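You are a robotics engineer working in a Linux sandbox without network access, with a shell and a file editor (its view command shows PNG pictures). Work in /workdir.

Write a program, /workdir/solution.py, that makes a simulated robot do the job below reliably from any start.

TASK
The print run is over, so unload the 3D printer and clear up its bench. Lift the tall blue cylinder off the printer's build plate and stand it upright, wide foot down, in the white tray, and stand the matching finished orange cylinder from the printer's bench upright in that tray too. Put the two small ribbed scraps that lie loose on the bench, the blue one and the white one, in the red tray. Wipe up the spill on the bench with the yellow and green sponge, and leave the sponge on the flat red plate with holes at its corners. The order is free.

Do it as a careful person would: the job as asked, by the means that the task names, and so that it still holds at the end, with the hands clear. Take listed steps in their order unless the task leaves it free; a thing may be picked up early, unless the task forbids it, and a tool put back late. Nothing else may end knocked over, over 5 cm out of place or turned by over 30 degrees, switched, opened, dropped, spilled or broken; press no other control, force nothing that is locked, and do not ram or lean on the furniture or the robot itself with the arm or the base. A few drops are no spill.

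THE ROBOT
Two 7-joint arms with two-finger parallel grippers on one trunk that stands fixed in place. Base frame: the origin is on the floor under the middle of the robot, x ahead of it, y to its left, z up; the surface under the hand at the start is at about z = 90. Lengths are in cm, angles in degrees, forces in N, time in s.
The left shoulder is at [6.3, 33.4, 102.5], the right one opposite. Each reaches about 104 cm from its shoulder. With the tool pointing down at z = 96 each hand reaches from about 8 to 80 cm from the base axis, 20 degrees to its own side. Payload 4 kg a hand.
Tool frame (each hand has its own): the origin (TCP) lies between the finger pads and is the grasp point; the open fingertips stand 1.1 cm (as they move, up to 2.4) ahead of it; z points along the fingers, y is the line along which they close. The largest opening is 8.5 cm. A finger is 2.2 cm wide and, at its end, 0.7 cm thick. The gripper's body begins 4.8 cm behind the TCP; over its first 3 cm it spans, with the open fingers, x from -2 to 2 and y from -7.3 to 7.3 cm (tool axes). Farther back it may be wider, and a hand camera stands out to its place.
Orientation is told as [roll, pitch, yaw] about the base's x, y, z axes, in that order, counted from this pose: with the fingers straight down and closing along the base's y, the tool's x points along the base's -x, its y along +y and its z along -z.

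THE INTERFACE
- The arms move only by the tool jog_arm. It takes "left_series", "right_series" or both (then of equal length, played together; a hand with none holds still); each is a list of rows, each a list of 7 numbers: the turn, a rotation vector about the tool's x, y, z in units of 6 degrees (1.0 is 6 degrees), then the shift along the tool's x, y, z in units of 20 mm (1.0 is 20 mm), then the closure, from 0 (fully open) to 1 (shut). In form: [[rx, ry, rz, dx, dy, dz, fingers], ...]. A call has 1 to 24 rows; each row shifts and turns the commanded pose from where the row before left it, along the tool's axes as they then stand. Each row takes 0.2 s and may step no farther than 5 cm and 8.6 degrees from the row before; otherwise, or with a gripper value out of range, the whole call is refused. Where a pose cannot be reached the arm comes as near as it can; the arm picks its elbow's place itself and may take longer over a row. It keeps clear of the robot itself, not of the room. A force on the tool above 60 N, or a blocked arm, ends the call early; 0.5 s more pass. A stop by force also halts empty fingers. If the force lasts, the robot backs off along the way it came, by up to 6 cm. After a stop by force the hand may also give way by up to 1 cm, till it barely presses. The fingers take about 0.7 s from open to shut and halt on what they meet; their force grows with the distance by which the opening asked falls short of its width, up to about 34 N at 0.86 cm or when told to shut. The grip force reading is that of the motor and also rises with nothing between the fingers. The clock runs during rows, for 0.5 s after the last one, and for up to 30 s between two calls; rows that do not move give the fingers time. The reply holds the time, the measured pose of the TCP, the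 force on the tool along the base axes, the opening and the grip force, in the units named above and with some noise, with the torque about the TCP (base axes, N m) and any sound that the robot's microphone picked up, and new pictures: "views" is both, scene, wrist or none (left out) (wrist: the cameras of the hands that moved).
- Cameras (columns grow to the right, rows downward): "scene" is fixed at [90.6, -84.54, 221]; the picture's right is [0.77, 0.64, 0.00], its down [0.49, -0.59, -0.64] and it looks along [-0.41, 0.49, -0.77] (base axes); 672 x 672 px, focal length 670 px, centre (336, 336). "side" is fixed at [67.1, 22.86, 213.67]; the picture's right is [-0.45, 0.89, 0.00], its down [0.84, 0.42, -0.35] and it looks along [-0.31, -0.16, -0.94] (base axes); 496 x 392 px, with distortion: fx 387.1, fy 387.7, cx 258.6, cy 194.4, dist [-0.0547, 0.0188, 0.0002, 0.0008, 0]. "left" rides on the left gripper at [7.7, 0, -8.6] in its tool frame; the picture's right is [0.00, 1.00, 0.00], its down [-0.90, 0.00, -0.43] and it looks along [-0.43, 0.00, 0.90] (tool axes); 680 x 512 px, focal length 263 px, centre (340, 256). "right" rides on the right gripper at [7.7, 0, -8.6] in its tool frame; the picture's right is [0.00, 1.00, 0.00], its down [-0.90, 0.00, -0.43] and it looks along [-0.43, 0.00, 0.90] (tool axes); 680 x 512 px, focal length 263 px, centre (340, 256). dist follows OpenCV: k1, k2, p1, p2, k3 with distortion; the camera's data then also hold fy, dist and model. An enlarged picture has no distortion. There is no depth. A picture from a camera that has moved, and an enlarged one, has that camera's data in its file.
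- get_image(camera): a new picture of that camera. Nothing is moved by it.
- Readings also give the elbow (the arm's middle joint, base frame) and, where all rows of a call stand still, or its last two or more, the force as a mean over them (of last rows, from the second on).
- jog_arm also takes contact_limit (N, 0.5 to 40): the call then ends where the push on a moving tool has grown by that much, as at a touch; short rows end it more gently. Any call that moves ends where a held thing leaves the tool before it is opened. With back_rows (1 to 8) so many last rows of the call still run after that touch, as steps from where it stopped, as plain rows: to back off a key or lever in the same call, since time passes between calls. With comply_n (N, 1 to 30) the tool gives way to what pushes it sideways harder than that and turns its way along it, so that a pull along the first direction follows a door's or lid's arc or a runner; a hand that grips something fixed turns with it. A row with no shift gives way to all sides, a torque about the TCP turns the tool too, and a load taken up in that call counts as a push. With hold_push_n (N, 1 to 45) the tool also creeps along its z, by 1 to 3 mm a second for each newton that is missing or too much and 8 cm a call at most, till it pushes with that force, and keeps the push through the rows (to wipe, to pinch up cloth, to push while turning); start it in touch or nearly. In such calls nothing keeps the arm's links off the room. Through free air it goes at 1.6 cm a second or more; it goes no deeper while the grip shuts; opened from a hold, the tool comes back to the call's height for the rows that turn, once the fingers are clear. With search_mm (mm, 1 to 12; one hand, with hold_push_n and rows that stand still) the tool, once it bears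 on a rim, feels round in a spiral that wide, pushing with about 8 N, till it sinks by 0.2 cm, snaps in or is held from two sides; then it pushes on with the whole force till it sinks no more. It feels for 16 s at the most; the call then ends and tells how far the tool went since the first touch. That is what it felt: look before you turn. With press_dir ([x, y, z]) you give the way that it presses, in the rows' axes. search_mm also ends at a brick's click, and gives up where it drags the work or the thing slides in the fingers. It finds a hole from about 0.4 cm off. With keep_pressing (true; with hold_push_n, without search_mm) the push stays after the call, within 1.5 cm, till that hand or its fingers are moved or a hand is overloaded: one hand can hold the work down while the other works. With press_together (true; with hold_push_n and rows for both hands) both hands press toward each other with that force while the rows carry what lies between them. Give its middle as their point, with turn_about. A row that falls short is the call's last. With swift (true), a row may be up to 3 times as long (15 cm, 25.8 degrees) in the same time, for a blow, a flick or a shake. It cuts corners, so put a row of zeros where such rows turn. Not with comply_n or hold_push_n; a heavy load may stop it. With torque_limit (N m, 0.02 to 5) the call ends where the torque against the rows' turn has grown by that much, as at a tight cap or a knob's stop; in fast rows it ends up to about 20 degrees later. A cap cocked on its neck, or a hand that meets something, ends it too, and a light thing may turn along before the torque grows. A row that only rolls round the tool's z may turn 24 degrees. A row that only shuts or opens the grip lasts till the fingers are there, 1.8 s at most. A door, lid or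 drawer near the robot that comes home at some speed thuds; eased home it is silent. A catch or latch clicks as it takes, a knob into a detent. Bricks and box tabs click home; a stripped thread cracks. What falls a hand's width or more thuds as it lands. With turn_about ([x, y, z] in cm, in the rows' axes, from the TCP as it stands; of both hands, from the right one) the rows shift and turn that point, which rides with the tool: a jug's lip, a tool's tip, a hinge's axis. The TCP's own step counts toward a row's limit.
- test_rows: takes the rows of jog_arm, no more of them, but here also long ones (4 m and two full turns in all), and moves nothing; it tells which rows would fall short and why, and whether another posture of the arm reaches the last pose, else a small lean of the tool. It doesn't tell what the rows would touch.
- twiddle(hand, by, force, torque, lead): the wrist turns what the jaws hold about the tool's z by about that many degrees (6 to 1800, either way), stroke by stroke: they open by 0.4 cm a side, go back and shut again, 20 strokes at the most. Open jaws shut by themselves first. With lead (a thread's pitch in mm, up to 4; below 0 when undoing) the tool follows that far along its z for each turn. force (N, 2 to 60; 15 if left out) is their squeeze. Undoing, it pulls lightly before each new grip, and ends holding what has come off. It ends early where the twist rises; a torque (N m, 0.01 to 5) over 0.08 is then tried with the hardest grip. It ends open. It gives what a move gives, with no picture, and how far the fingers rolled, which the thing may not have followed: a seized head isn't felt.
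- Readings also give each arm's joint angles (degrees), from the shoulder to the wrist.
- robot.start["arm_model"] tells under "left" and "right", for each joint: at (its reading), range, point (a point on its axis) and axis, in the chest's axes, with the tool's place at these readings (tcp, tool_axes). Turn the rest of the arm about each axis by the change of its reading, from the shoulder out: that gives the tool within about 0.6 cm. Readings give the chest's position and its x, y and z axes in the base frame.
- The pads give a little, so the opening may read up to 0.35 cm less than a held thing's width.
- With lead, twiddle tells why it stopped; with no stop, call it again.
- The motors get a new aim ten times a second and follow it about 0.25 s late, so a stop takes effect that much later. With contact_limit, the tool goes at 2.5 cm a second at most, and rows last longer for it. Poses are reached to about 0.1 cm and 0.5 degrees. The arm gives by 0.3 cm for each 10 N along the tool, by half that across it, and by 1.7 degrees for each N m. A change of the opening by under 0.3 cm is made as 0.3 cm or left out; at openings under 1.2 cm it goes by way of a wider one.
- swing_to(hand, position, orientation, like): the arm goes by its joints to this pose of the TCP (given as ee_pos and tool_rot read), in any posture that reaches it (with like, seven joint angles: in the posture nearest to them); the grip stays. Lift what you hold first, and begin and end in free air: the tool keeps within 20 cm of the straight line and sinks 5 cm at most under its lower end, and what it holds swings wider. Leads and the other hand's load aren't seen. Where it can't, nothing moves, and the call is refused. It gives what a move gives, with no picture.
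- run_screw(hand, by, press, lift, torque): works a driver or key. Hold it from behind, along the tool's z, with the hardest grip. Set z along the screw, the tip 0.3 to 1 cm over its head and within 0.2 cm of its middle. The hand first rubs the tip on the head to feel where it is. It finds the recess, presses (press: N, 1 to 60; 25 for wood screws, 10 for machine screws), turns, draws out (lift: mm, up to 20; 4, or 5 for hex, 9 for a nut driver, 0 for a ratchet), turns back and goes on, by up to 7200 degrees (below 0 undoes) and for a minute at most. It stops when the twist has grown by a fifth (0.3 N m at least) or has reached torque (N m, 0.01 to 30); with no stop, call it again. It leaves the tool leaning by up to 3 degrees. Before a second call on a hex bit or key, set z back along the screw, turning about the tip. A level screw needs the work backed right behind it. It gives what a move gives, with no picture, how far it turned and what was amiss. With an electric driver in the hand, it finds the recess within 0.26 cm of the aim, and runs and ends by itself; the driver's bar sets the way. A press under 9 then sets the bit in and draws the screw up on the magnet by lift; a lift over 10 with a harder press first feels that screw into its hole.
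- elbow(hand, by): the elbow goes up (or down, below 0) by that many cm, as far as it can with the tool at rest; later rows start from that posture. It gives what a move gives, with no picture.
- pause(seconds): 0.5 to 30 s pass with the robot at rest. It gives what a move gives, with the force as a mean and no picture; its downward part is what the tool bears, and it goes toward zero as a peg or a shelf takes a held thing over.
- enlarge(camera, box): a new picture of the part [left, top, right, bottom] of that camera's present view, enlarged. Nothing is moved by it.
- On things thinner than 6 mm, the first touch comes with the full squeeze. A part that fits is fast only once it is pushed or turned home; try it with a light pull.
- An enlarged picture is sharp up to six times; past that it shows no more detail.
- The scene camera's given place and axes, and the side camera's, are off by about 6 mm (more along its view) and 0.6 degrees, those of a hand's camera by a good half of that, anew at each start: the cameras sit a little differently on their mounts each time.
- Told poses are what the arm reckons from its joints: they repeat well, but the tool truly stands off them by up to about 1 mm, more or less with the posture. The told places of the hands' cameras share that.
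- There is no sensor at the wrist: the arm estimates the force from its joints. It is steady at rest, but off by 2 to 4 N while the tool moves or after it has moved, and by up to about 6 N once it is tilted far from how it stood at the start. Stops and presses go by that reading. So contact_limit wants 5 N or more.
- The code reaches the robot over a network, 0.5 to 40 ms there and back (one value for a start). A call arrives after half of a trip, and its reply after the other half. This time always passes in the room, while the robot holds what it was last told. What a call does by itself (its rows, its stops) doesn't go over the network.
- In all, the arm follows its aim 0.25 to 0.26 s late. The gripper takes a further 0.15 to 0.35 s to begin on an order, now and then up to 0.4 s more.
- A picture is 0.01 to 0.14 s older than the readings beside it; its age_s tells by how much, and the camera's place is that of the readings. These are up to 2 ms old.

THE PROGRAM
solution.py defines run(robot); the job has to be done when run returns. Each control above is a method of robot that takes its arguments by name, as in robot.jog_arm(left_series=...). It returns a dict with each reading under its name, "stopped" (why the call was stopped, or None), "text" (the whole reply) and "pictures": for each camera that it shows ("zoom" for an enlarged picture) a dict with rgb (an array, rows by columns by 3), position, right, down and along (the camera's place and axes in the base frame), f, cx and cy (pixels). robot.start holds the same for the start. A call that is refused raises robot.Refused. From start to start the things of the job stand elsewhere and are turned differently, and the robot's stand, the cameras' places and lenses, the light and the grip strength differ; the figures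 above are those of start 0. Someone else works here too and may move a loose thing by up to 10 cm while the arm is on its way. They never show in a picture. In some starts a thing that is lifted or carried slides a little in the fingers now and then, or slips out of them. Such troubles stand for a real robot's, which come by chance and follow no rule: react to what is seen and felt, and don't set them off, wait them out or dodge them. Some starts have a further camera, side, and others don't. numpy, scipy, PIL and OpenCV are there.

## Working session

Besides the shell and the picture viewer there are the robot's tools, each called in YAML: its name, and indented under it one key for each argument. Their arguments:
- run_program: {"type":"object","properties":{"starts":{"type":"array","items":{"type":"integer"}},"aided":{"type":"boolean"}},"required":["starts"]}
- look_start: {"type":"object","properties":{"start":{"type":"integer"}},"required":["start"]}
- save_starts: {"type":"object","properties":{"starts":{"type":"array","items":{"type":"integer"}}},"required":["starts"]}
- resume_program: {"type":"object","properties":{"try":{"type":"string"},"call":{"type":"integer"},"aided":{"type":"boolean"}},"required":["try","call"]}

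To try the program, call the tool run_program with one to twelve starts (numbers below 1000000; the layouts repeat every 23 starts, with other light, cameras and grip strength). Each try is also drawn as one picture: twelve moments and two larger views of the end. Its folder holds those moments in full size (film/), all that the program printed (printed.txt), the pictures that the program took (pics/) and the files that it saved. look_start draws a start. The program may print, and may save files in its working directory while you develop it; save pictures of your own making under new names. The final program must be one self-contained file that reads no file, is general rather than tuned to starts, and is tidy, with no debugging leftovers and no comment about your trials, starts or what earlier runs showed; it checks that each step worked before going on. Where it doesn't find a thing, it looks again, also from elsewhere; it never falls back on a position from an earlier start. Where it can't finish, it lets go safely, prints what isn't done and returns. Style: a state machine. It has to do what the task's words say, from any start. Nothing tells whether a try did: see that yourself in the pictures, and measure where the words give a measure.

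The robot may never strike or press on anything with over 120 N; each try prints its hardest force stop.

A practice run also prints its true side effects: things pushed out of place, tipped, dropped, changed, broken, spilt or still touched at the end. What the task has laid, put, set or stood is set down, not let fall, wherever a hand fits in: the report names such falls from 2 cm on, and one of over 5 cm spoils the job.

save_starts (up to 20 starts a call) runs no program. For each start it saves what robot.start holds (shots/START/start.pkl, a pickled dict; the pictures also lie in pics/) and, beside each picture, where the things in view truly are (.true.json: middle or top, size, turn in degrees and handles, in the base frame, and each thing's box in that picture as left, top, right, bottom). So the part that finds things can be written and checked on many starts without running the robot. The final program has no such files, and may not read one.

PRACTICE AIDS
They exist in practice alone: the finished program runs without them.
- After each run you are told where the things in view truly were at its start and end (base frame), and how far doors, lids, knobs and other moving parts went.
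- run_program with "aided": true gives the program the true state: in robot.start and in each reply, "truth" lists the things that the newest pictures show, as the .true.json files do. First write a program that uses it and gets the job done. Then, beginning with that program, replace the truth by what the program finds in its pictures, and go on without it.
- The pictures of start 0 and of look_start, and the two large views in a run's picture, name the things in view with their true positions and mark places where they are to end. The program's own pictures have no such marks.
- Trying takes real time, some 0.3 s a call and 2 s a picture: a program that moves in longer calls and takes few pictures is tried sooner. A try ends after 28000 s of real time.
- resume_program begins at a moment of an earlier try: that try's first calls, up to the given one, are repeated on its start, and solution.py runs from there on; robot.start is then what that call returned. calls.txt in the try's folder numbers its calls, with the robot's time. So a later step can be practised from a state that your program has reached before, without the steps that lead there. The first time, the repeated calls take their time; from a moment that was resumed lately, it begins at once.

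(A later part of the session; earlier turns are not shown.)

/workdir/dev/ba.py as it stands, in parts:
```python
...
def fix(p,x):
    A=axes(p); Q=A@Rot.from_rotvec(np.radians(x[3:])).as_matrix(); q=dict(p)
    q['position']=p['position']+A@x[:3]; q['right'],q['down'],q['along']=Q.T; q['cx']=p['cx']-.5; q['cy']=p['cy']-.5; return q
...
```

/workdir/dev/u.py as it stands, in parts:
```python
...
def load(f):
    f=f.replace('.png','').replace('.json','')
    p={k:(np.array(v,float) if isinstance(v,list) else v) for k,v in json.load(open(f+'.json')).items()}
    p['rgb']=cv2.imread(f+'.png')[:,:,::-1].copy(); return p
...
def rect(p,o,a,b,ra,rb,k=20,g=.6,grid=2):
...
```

```bash
cd /workdir; cat dev/fcal.py; cat dev/tile.py; python3 -c "
import pickle
T=pickle.load(open('dev/truth.pkl','rb'))
for k,v in T[0].items(): print(k,v)
"
```

```text
import sys; sys.path.insert(0,'dev')
from ba import *
from scipy import ndimage as ndi
s,c=np.sin(np.radians(25.53)),np.cos(np.radians(25.53))
NOM=dict(position=np.array([7.7,0,-8.6]),right=np.array([0,1.,0]),down=np.array([-c,0,-s]),along=np.array([-s,0,c]),f=262.6,cx=340,cy=256)
def outline(g=4.26,tip=1.1,hw=1.1):
    L=[((hw,g+.2,tip),(hw,g+.55,tip),5),((.7,g,tip),(-.7,g,tip),6),((-hw,g,.6),(-hw,g,-2.0),10),((hw,g+.72,.85),(hw,g+.72,.45),3)]
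    P=np.vstack([np.linspace(a,b,n) for a,b,n in L]); return np.vstack([P,P*[1,-1,1]])
def sdf(ps):
    G=[]
    for p in ps:
        g=p['rgb'].astype(np.float32).mean(2); G.append(g/np.percentile(g,75))
    g=cv2.GaussianBlur(np.max(G,0),(0,0),.7)
    big=cv2.resize(g[250:440,120:560],None,fx=3,fy=3,interpolation=cv2.INTER_LINEAR)
    m=(big<.62).astype('uint8')
    return (cv2.distanceTransform(1-m,cv2.DIST_L2,5)-cv2.distanceTransform(m,cv2.DIST_L2,5))/3
def fcal(ps,**kw):
    D=sdf(ps); P=outline(**kw)
    def res(x):
        uv=(project(fix(NOM,x),P)-[120,250]+.5)*3-.5
        return ndi.map_coordinates(D,[uv[:,1],uv[:,0]],order=1,mode='nearest')
    x=np.zeros(6)
    for sc in (8,2,.7):
        x=least_squares(lambda x:np.r_[res(x),x/.35*[.3,.3,.3,2,2,1]],x,loss='soft_l1',f_scale=sc,diff_step=None,x_scale=.3).x
    return x,res(x)
if __name__=='__main__':
    cal=pickle.load(open('dev/cal.pkl','rb')); out={}
    for (r,h),x in cal.items():
        ps=[load(f) for f in sorted(glob.glob(f'runs/{r}/pics/*_{h}.png'))]
        y,e=fcal(ps[1:4]); out[r,h]=y
        print(r,h,x.round(2),y.round(2),e.std().round(2)); print('   ',((e[:24]+e[24:])/2).round(1))
    pickle.dump(out,open('dev/cal2.pkl','wb'))
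import sys,cv2,numpy as np
out=sys.argv[1]; n=int(sys.argv[2]); g=float(sys.argv[3]); k=float(sys.argv[4]); fs=sys.argv[5:]
ims=[cv2.imread(f) for f in fs]
ims=[cv2.resize(i,None,fx=k,fy=k,interpolation=cv2.INTER_AREA if k<1 else cv2.INTER_CUBIC) for i in ims]
H=max(i.shape[0] for i in ims); W=max(i.shape[1] for i in ims)
o=[]
for f,i in zip(fs,ims):
    c=np.zeros((H,W,3),'uint8'); c[:i.shape[0],:i.shape[1]]=(255*(i/255.)**g).astype('uint8')
    cv2.putText(c,f.split('/')[-1][:-4],(5,15),0,.5,(0,255,255),1); o.append(c)
while len(o)%n: o.append(np.zeros_like(o[0]))
cv2.imwrite(out,np.vstack([np.hstack(o[i:i+n]) for i in range(0,len(o),n)]))
blue cylinder {'name': 'blue cylinder', 'centre': [78.3, 2.7, 106.1], 'size': [6.2, 6.2, 13.6], 'yaw': -92.0, 'tilt': 0, 'foot_top_z': [99.3, 112.9]}
finished parts tray {'name': 'finished parts tray', 'top': [25.1, -17.7, 90.3], 'size': [22.4, 14.4], 'yaw': 103.0, 'centre': [25.1, -17.7, 90.3]}
printed cylinder {'name': 'printed cylinder', 'centre': [20.2, -58.3, 96.8], 'size': [6.2, 6.2, 13.6], 'yaw': 55.0, 'tilt': 0, 'foot_top_z': [90.0, 103.6]}
blue scrap {'name': 'support scrap', 'centre': [46.0, -19.8, 90.5], 'size': [2.7, 2.0, 0.9], 'yaw': 108.0, 'tilt': 0, 'foot_top_z': [90.0, 90.9], 'box': [137, 248, 156, 262]}
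scrap tray {'name': 'scrap tray', 'centre': [42.4, 14.5, 91.7], 'size': [15.0, 13.0, 3.5], 'yaw': -9.0, 'tilt': 0, 'foot_top_z': [90.0, 93.5], 'box': [309, 178, 421, 291]}
white scrap {'name': 'support scrap', 'centre': [33.9, -52.3, 90.5], 'size': [2.9, 2.1, 0.9], 'yaw': 146.0, 'tilt': 0, 'foot_top_z': [90.0, 90.9]}
sponge {'name': 'sponge', 'centre': [23.3, 24.7, 91.6], 'corners': [[27.3, 21.1, 91.7], [25.1, 29.8, 92.9], [19.3, 28.3, 90.3], [21.5, 19.6, 90.3]], 'top_z': 93.2, 'box': [405, 36, 499, 124]}
printed base plate {'name': 'printed base plate', 'centre': [35.1, 44.5, 90.9], 'size': [12.0, 8.5, 1.8], 'yaw': -138.0, 'tilt': 0, 'foot_top_z': [90.0, 91.8], 'box': [525, 126, 627, 234]}
cable chain {'name': 'cable chain', 'centre': [60.5, 8.7, 122.9], 'moves': 'slides', 'axis': [0.0, 1.0, 0.0], 'now': 0.0, 'shut_open': [0.0, 5.2]}
printer print button {'name': 'printer print button', 'centre': [56.9, -22.1, 105.2], 'handles': [[56.6, -22.1, 105.2]], 'moves': 'slides', 'axis': [1.0, 0.0, 0.0], 'now': -0.0, 'shut_open': [0.0, 0.2], 'box': [62, 375, 94, 389]}
oscrap {'name': 'support scrap', 'centre': [42.5, 18.4, 90.9], 'size': [3.2, 2.5, 0.9], 'yaw': 55.0, 'tilt': 0, 'foot_top_z': [90.4, 91.3], 'box': [381, 224, 400, 243]}
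rscrap {'name': 'support scrap', 'centre': [45.9, 10.5, 90.9], 'size': [2.7, 2.3, 1.0], 'yaw': 101.0, 'tilt': 0, 'foot_top_z': [90.4, 91.4], 'box': [331, 248, 348, 262]}
printer heat button {'name': 'printer heat button', 'centre': [56.9, -25.3, 105.2], 'handles': [[56.6, -25.3, 105.2]], 'moves': 'slides', 'axis': [1.0, 0.0, 0.0], 'now': -0.0, 'shut_open': [0.0, 0.2], 'box': [37, 375, 70, 389]}
printer purge button {'name': 'printer purge button', 'centre': [56.9, -28.5, 105.2], 'handles': [[56.6, -28.5, 105.2]], 'moves': 'slides', 'axis': [1.0, 0.0, 0.0], 'now': -0.0, 'shut_open': [0.0, 0.2], 'box': [11, 375, 46, 389]}
printer home button {'name': 'printer home button', 'centre': [56.9, -22.1, 102.4], 'handles': [[56.6, -22.1, 102.4]], 'moves': 'slides', 'axis': [1.0, 0.0, 0.0], 'now': -0.0, 'shut_open': [0.0, 0.2], 'box': [82, 358, 111, 371]}
printer bed out button {'name': 'printer bed out button', 'centre': [56.9, -25.3, 102.4], 'handles': [[56.6, -25.3, 102.4]], 'moves': 'slides', 'axis': [1.0, 0.0, 0.0], 'now': -0.0, 'shut_open': [0.0, 0.2], 'box': [58, 358, 88, 371]}
printer stop button {'name': 'printer stop button', 'centre': [56.9, -28.5, 102.4], 'handles': [[56.6, -28.5, 102.4]], 'moves': 'slides', 'axis': [1.0, 0.0, 0.0], 'now': -0.0, 'shut_open': [0.0, 0.2], 'box': [34, 358, 66, 371]}
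printer load button {'name': 'printer load button', 'centre': [56.9, -25.3, 99.7], 'handles': [[56.6, -25.3, 99.7]], 'moves': 'slides', 'axis': [1.0, 0.0, 0.0], 'now': -0.0, 'shut_open': [0.0, 0.2], 'box': [77, 344, 104, 355]}
```

View /workdir/start0/pics/000_scene.png

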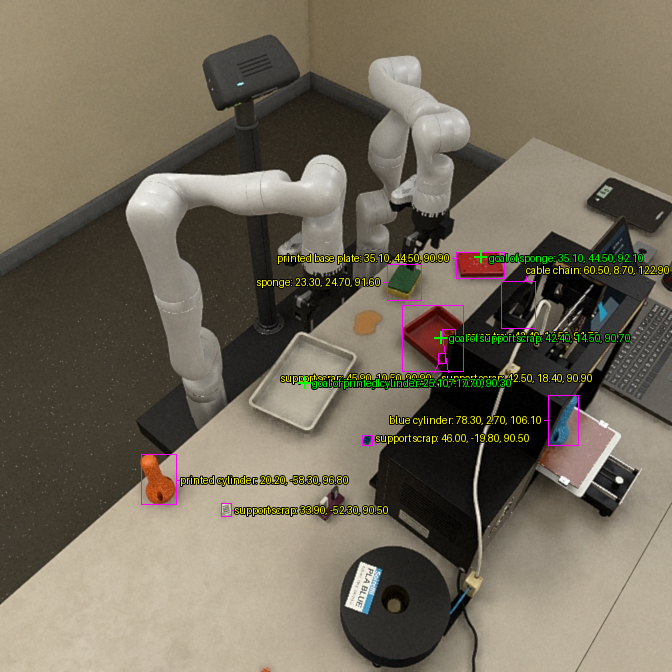

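```bash
cd /workdir; ls runs/008_start49/pics; cat dev/e5.py; python3 dev/tile.py dev/m1.png 3 0.8 0.75 $(ls runs/008_start49/pics/*_left.png | head -6) $(ls runs/008_start49/pics/*_right.png | head -6)
```

```text
000_left.json
000_left.png
000_right.json
000_right.png
000_scene.json
000_scene.png
000_side.json
000_side.png
003_left.json
003_left.png
005_left.json
005_left.png
008_left.json
008_left.png
010_right.json
010_right.png
012_right.json
012_right.png
015_right.json
015_right.png
017_left.json
017_left.png
019_left.json
019_left.png
023_left.json
023_left.png
025_left.json
025_left.png
029_left.json
029_left.png
031_left.json
031_left.png
036_right.json
036_right.png
039_right.json
039_right.png
042_right.json
042_right.png
044_right.json
044_right.png
048_right.json
048_right.png
050_right.json
050_right.png
def run(robot):
    b=Bot(robot); b.quiet=True
    x0,y0=[t for t in robot.start['truth'] if t['name']=='blue cylinder'][0]['centre'][:2]
    r=robot.test_rows(left_series=b.rows('left',[((50,10,119),None),((150,10,119),None),((50,10,119),None)],400,360))
    open('tr.txt','w').write(repr(r))
    for h,s in (('left',1),('right',-1)):
        b.move(h,((35,14*s,126),rpy(0,0,0))); b.pic(h)
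        b.move(h,((33,45*s,126),rpy(0,0,45*s))); b.pic(h)
        b.move(h,((35,62*s,122),rpy(0,0,80*s))); b.pic(h)
    for h,s,ys in (('left',1,(y0+16,y0+6,y0-6)),('right',-1,(y0-36,y0-26,y0-14))):
        if h=='left' and y0<-20: continue
        for y in ys:
            az=np.degrees(np.arctan2(y-33.4*s,x0-45-6))
            yaw=s*max(0,s*az+25)
            b.move(h,((x0-40,y,118),rpy(0,-10,yaw)))
            b.pic(h)
            b.move(h,((x0-36,y,108),rpy(0,-35,yaw)))
            b.pic(h)
            b.move(h,((x0-40,y,118),rpy(0,-10,yaw)))
        b.move(h,((33,45*s,126),rpy(0,0,45*s)))
```

View /workdir/dev/m1.png

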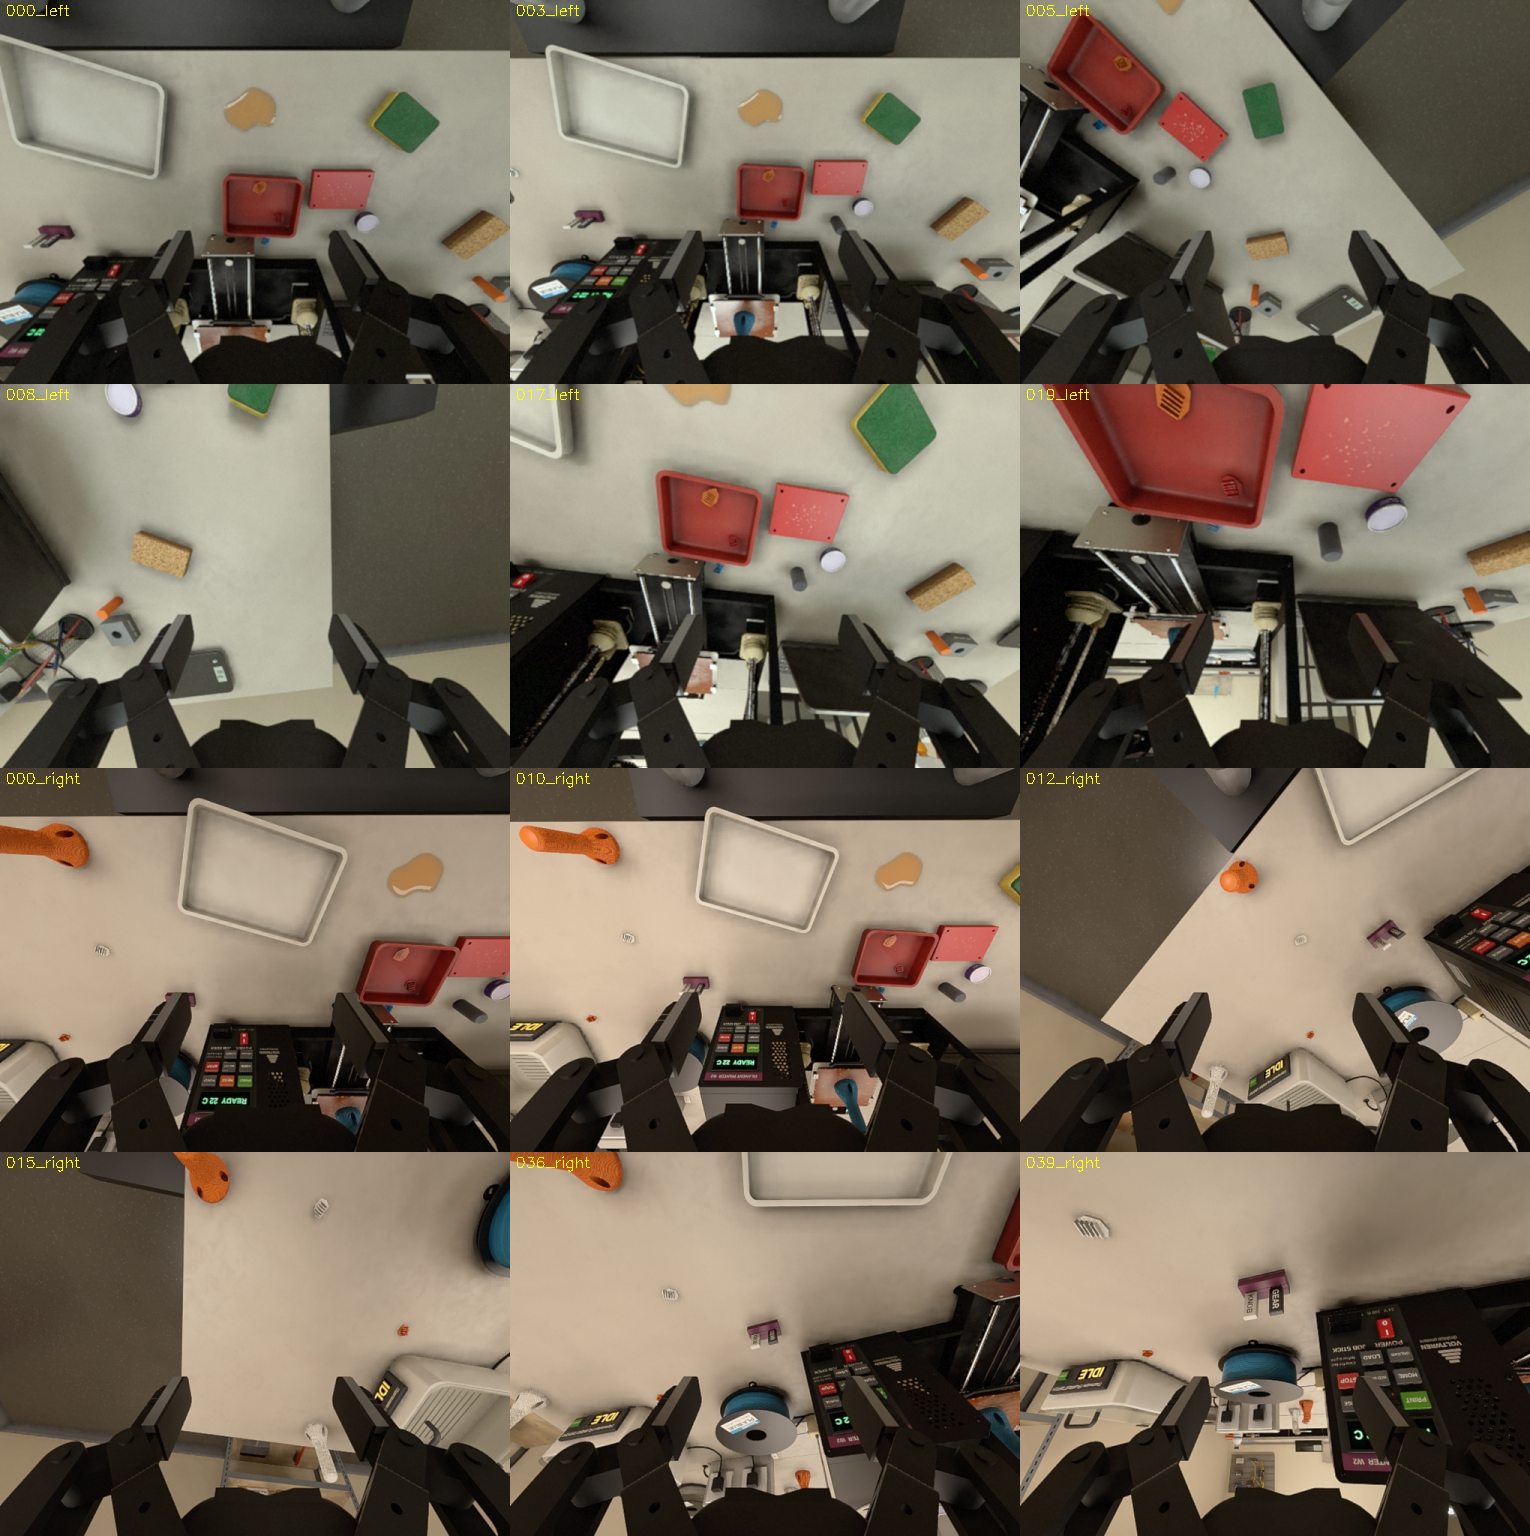

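```bash
cd /workdir; python3 -c "
import pickle
T=pickle.load(open('dev/truth.pkl','rb'))
import numpy as np
for l in sorted(T):
    t=T[l]
    def f(n,y=True):
        if n not in t: return '      ?      '
        c=t[n]['centre']; return '%5.1f,%5.1f'%(c[0],c[1])+(',%4d'%((t[n].get('yaw',0)+90)%180-90) if y else '')
    print('%2d'%l,'B',f('blue cylinder',0),'O',f('printed cylinder',0),'WT',f('finished parts tray'),'RT',f('scrap tray'),'PL',f('printed base plate'),'SP',f('sponge',0),'bs',f('blue scrap'),'ws',f('white scrap',0))
"; python3 dev/tile.py dev/m1.png 4 0.8 0.6 $(for i in 2 3 4 11 14 15 17 18 19 20 21 22; do echo shots/$i/pics/000_scene.png; done) 2>&1 | tail -3; ls shots/2/pics
```

```text
 0 B  78.3,  2.7 O  20.2,-58.3 WT  25.1,-17.7, -77 RT  42.4, 14.5,  -9 PL  35.1, 44.5,  42 SP  23.3, 24.7 bs  46.0,-19.8, -72 ws  33.9,-52.3
 1 B  83.3,  2.7 O  35.2,-48.6 WT  32.5,-16.3, -49 RT  45.0,  7.0, -90 PL  46.7, 24.5,   3 SP  27.1, 20.7 bs  56.0,-11.7,  65 ws  26.5,-35.9
 2 B  83.3,  7.7 O  32.2,-51.9 WT  31.8,-21.3,  -2 RT  42.7,  9.4,  -1 PL  42.2, 40.8,   2 SP  28.3, 39.2 bs  59.5, -4.0, -30 ws  24.4,-40.3
 3 B  83.3,  7.7 O  24.2,-46.2 WT  29.7,-14.8,  74 RT  47.3, 14.9,  86 PL  44.0, 31.0, -90 SP  30.9, 39.3 bs  57.9, 16.1, -19 ws  42.8,-46.8
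 4 B  88.3, 12.7 O  43.4,-27.4 WT  46.8,-11.3,  -4 RT  53.0, 15.0, -86 PL  39.7, 51.8,  74 SP  31.5, 33.1 bs  63.6, 24.1,  57 ws  29.7,-17.5
 5 B  83.3,  7.7 O  44.3,-48.0 WT  35.8,-13.4,  19 RT  45.3,  9.8,  76 PL  37.7, 26.7,  77 SP  30.2, 43.1 bs  33.4,  1.0, -21 ws  34.6,-28.5
 6 B  83.3, 12.7 O  24.6,-48.8 WT  33.3, -6.9,  -2 RT  45.3, 21.9,  27 PL  41.1, 47.7, -66 SP  23.0, 41.1 bs  49.7,  0.3,  -5 ws  32.4,-51.7
 7 B  83.3,  7.7 O  26.0,-41.5 WT  34.6,-17.2,  23 RT  45.6, 14.8, -12 PL  36.4, 39.0, -24 SP  23.5, 42.3 bs  42.2,  1.2,  36 ws  48.3,-37.2
 8 B  78.3,  7.7 O  32.1,-56.6 WT  30.1,-14.1, -36 RT  39.0, 15.0, -12 PL  38.0, 29.6, -10 SP  30.1, 44.0 bs  52.2, -2.1, -10 ws  25.5,-49.3
 9 B  83.3,  2.7 O  30.2,-47.8 WT  32.3,-14.1, -90 RT  45.0,  7.0, -90 PL  39.8, 25.3,  11 SP  26.3, 39.1 bs  46.1,-28.2, -47 ws  41.9,-48.4
10 B  78.3,  2.7 O  20.0,-48.1 WT  36.9,-21.3,   1 RT  39.9,  9.9, -12 PL  37.5, 24.0,  -6 SP  22.8, 36.6 bs  29.4, -8.1,  74 ws  25.2,-62.0
11 B  78.3,  7.7 O  24.4,-48.4 WT  27.7,-12.4,  42 RT  40.0, 13.1,  54 PL  38.8, 32.8,  89 SP  28.0, 35.3 bs  55.7, -5.7,  85 ws  29.7,-39.3
12 B  83.3,  7.7 O  34.5,-37.9 WT  39.2,-13.6, -87 RT  45.4, 16.3,   6 PL  42.4, 35.8,  79 SP  28.9, 37.4 bs  54.8, -3.1, -48 ws  27.4,-53.6
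13 B  83.3,  7.7 O  31.2,-46.1 WT  44.8,-16.2, -12 RT  46.1, 12.7,   9 PL  44.0, 31.0, -90 SP  29.7, 44.0 bs  44.0, -1.2, -57 ws  43.5,-41.2
14 B  78.3, 12.7 O  17.7,-47.9 WT  24.1, -7.2, -67 RT  39.2, 18.9,  87 PL  35.9, 34.3,  11 SP  27.5, 49.0 bs  51.3, -6.0, -79 ws  27.1,-41.3
15 B  88.3, 12.7 O  38.6,-48.5 WT  39.5,-11.8, -25 RT  48.0, 27.0, -86 PL  51.0, 55.7,  22 SP  31.3, 46.9 bs  65.6, -4.1,  79 ws  53.5,-37.9
16 B  88.3,  7.7 O  50.6,-32.4 WT  31.7,-16.9, -90 RT  50.1, 15.6, -61 PL  45.5, 32.5, -19 SP  31.7, 31.1 bs  48.8,  0.6, -87 ws  52.6,-45.8
17 B  83.3, 17.7 O  22.6,-38.6 WT  30.3, -4.7, -42 RT  43.7, 22.8,   7 PL  42.7, 37.9,  26 SP  26.4, 45.9 bs  61.3,  7.1, -40 ws  29.0,-21.8
18 B  78.3,  7.7 O  31.6,-48.3 WT  23.2,-10.9, -72 RT  40.8, 16.1, -10 PL  34.8, 52.8,  79 SP  19.0, 36.9 bs  48.0, -8.1,  29 ws  19.0,-52.0
19 B  78.3,-37.3 O  18.0,-85.0 WT  25.8,-58.5, -27 RT  40.9,-32.6, -20 PL  36.0,-11.8, -88 SP  24.7, -4.2 bs  54.7,-60.1, -74 ws  37.3,-96.3
20 B  78.3, 12.7 O  36.7,-31.2 WT  34.7, -9.3,   3 RT  40.7, 13.9,  13 PL  36.2, 38.4, -80 SP  21.8, 40.0 bs  53.5, -0.4, -13 ws  30.8,-43.6
21 B  88.3,  7.7 O  49.7,-42.3 WT  38.4,-15.1,   8 RT  51.9,  8.9,   1 PL  44.6, 28.3, -81 SP  29.3, 28.8 bs  60.7,-13.9,  30 ws  50.7,-27.9
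22 B  78.3,  7.7 O  32.0,-50.1 WT  34.8,-13.7,   0 RT  40.0, 12.0, -90 PL  30.7, 51.2,  55 SP  23.5, 33.2 bs  50.7,-21.0,  44 ws  23.8,-59.5
000_left.json
000_left.png
000_left.true.json
000_right.json
000_right.png
000_right.true.json
000_scene.json
000_scene.png
000_scene.true.json
000_side.json
000_side.png
000_side.true.json
```

```bash
cd /workdir; cat > dev/t1.py <<'E'
import sys; sys.path.insert(0,'dev')
from u import *
o=[]
for r,h in (('008_start49','left'),('008_start63','right')):
    ps=[load(f) for f in sorted(glob.glob(f'runs/{r}/pics/*_{h}.png'))][:5]
    G=np.max([p['rgb'].astype('f')/np.percentile(p['rgb'].reshape(-1,3),75,axis=0) for p in ps],0)
    c=np.clip(G[280:450,170:510]*200,0,255).astype('uint8')[:,:,::-1]
    o.append(cv2.resize(c,None,fx=4,fy=4,interpolation=cv2.INTER_CUBIC))
cv2.imwrite('dev/m1.png',np.vstack(o))
E
python3 dev/t1.py; sed -n 1,40p dev/ba.py
```

```text
import sys; sys.path.insert(0,'dev')
from u import *
from scipy.optimize import least_squares
from scipy.spatial.transform import Rotation as Rot
import itertools,time
def axes(p):
    A=np.stack([p['right'],p['down'],p['along']],1); U,_,V=np.linalg.svd(A); return U@V
def feats(p):
    g=cv2.cvtColor(p['rgb'],cv2.COLOR_RGB2GRAY); g=(255*(g/255.)**.6).astype('uint8')
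    m=np.full(g.shape,255,'uint8'); m[290:,:260]=0; m[290:,420:]=0; m[430:]=0
    k,d=cv2.SIFT_create(1500,contrastThreshold=.015,enable_precise_upscale=True).detectAndCompute(g,m)
    uv=np.array([q.pt for q in k])+.5
    r=np.c_[(uv-[p['cx'],p['cy']])/p['f'],np.ones(len(uv))]
    return r/np.linalg.norm(r,axis=1)[:,None],np.sqrt(d/d.sum(1)[:,None])
def calib(ps,verbose=True):
    F=[feats(p) for p in ps]; A=[axes(p) for p in ps]
    I=[];J=[];a=[];b=[]
    for i,j in itertools.combinations(range(len(ps)),2):
        if np.linalg.norm(ps[i]['position']-ps[j]['position'])<4: continue
        for m,n in cv2.BFMatcher().knnMatch(F[i][1],F[j][1],2):
            if m.distance<.8*n.distance: I.append(i);J.append(j);a.append(F[i][0][m.queryIdx]);b.append(F[j][0][m.trainIdx])
    A=np.array(A);C=np.array([p['position'] for p in ps]);I=np.array(I);J=np.array(J);a=np.array(a);b=np.array(b)
    def res(x,k):
        Q=A@Rot.from_rotvec(np.radians(x[3:])).as_matrix(); c=C+A@x[:3]
        u=np.einsum('nij,nj->ni',Q[I[k]],a[k]); v=np.einsum('nij,nj->ni',Q[J[k]],b[k]); t=c[J[k]]-c[I[k]]
        n1=np.cross(t,u);n2=np.cross(t,v)
        return 263*(n1*v).sum(1)/np.sqrt((n1**2).sum(1)+(n2**2).sum(1))
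    x=np.zeros(6); al=np.ones(len(I),bool)
    for gate,sc in ((6,1.5),(2,.5),(1.2,.35)):
        k=np.abs(res(x,al))<gate
        s=least_squares(lambda x:np.r_[res(x,k),x/.35*.4],x,loss='cauchy',f_scale=sc); x=s.x
    sd=np.sqrt(np.diag(np.linalg.inv(s.jac.T@s.jac)))*.4
    if verbose: print(len(ps),k.sum(),x.round(2),sd.round(2),np.median(np.abs(res(x,k))).round(2))
    return x
def fix(p,x):
    A=axes(p); Q=A@Rot.from_rotvec(np.radians(x[3:])).as_matrix(); q=dict(p)
    q['position']=p['position']+A@x[:3]; q['right'],q['down'],q['along']=Q.T; q['cx']=p['cx']-.5; q['cy']=p['cy']-.5; return q
if __name__=='__main__':
    out={}
    for r in ('008_start49','008_start63'):
```

View /workdir/dev/m1.png

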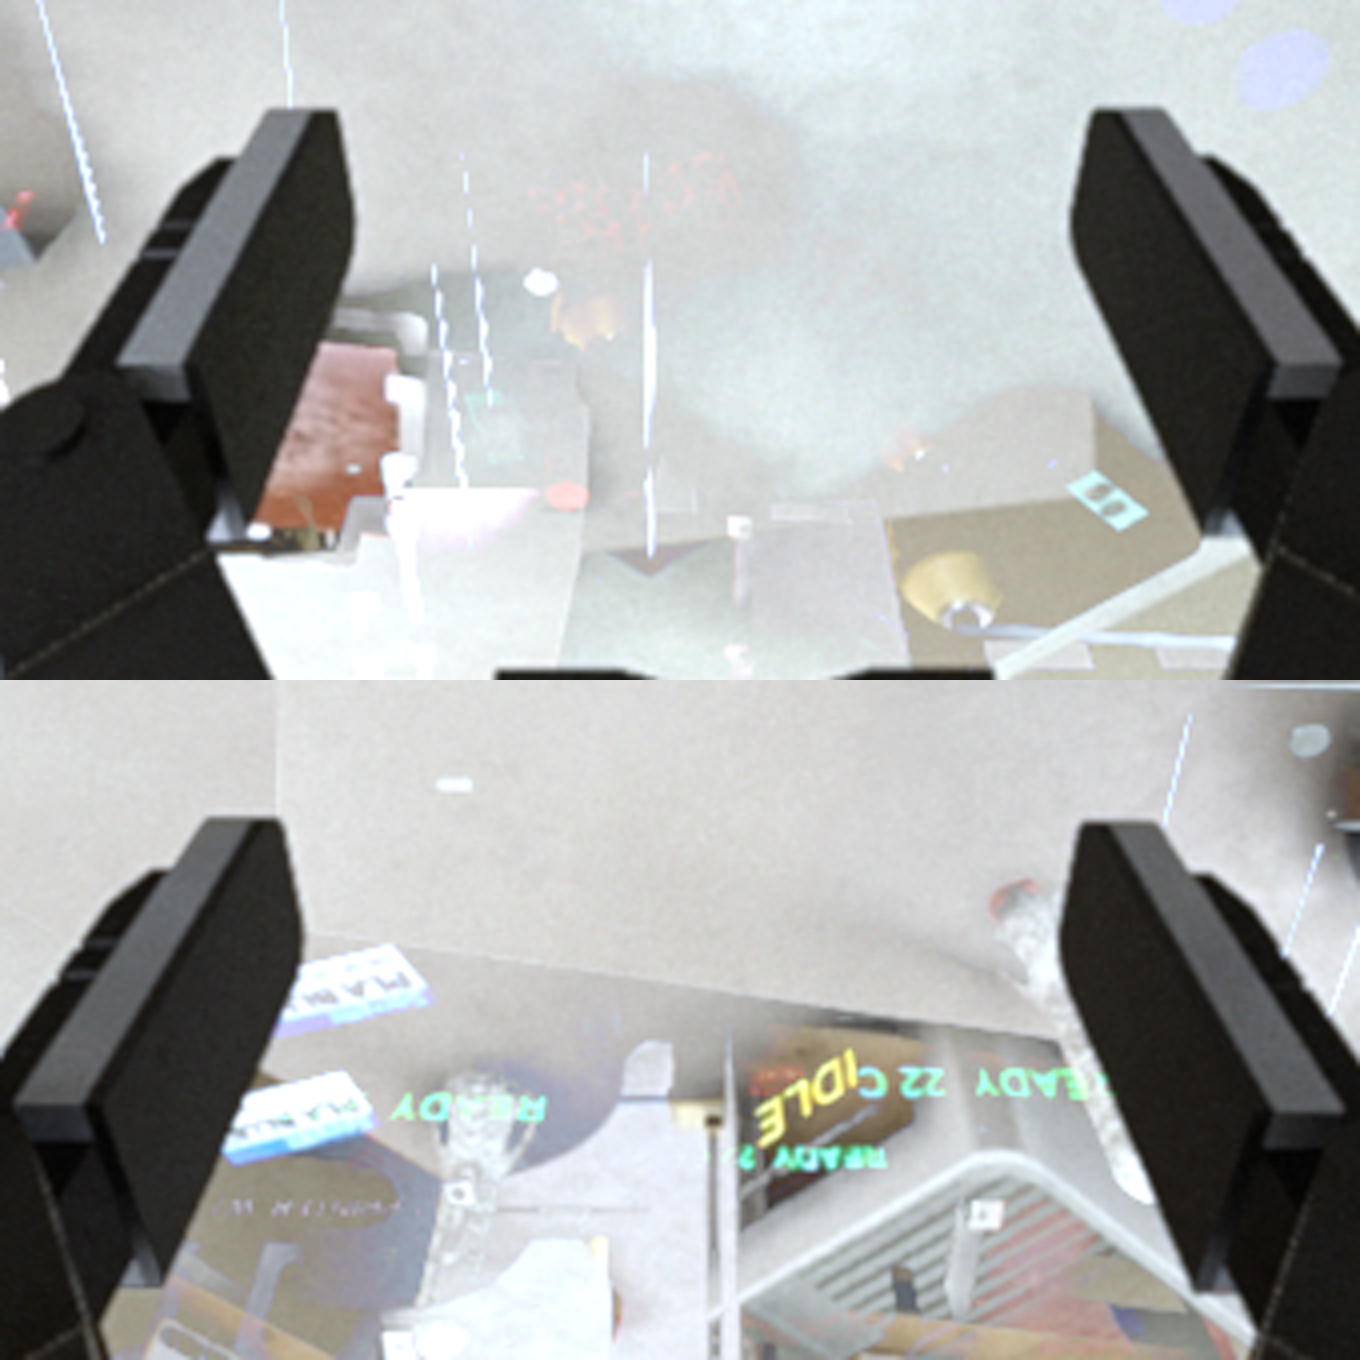

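```bash
cd /workdir; cat > dev/t1.py <<'E'
import sys; sys.path.insert(0,'dev')
from ba import *
cal=pickle.load(open('dev/cal2.pkl','rb'))
o=[]
for r,f,x0,y0 in (('008_start49','025_left',83.3,7.7),('008_start63','025_left',83.3,17.7),('008_start49','050_right',83.3,7.7)):
    p=fix(load(f'runs/{r}/pics/{f}'),cal[r,f[4:]])
    print(p['position'])
    o.append(rect(p,(x0-20.7,y0,90),(0,-1,0),(0,0,-1),(-24,22),(-22,2),k=22,g=.4))
cv2.imwrite('dev/m1.png',np.vstack(o))
s=pickle.load(open('shots/0/start.pkl','rb')); print(s['arm_model']['left'] if 0 else str(s['arm_model']['left'])[:700])
for i in (1,5,19,30): s=pickle.load(open(f'shots/{i}/start.pkl','rb')); print(s['chest position'],s['left_elbow'],str(s['arm_model']['left'])[:230])
E
python3 dev/t1.py
```

```text
[ 35.37453574  13.26587922 110.23644878]
[ 36.0640813   22.2646467  110.50438487]
[ 36.62150252  -6.75389894 110.33892132]
{'at': [33.64, 8.78, -3.08, 69.79, 0.44, 101.41, 143.44], 'range': [[-175.0, 175.0], [-126.0, 126.0], [-175.0, 175.0], [2.0, 145.0], [-175.0, 175.0], [-117.0, 117.0], [-175.0, 175.0]], 'point': [[6.0, 33.0, -12.84], [6.3, 33.45, 0.0], [9.32, 32.2, 20.79], [11.61, 29.91, 41.59], [27.63, 17.22, 45.73], [35.96, 11.02, 47.83], [35.95, 10.99, 31.09]], 'axis': [[0.0, 0.0, -1.0], [0.554, 0.8325, 0.0], [0.127, -0.0845, 0.9883], [0.5975, 0.8018, -0.0082], [0.7869, -0.5843, 0.1985], [0.5963, 0.8028, -0.0007], [0.0002, -0.001, -1.0]], 'slides': [False, False, False, False, False, False, False], 'tcp': [35.95, 10.97, 16.88], 'tool_axes': [[-1.0, 0.0007, -0.0002], [0.0007, 1.0, -0.001], [0.0002, -0.001, 
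[-0.02, 0.01, 102.48] [11.39, 30.9, 144.19] {'at': [26.2, 8.08, -11.12, 70.78, 1.54, 101.24, 143.11], 'range': [[-175.0, 175.0], [-126.0, 126.0], [-175.0, 175.0], [2.0, 145.0], [-175.0, 175.0], [-117.0, 117.0], [-175.0, 175.0]], 'point': [[6.0, 33.0, -12.84], [6.24, 33.48, 
[0.0, -0.0, 102.47] [10.49, 31.2, 144.3] {'at': [28.27, 6.69, -7.1, 72.32, 0.85, 101.1, 144.91], 'range': [[-175.0, 175.0], [-126.0, 126.0], [-175.0, 175.0], [2.0, 145.0], [-175.0, 175.0], [-117.0, 117.0], [-175.0, 175.0]], 'point': [[6.0, 33.0, -12.84], [6.25, 33.47, 0.
[0.0, 0.0, 102.47] [25.8, 16.41, 135.72] {'at': [41.09, 37.91, -3.44, 24.57, 2.37, 117.46, 137.29], 'range': [[-175.0, 175.0], [-126.0, 126.0], [-175.0, 175.0], [2.0, 145.0], [-175.0, 175.0], [-117.0, 117.0], [-175.0, 175.0]], 'point': [[6.0, 33.0, -12.84], [6.35, 33.4, 
[0.01, 0.01, 102.47] [5.79, 34.01, 144.51] {'at': [44.05, -1.47, 16.66, 73.29, 0.45, 108.17, 152.81], 'range': [[-175.0, 175.0], [-126.0, 126.0], [-175.0, 175.0], [2.0, 145.0], [-175.0, 175.0], [-117.0, 117.0], [-175.0, 175.0]], 'point': [[6.0, 33.0, -12.84], [6.37, 33.39,
```

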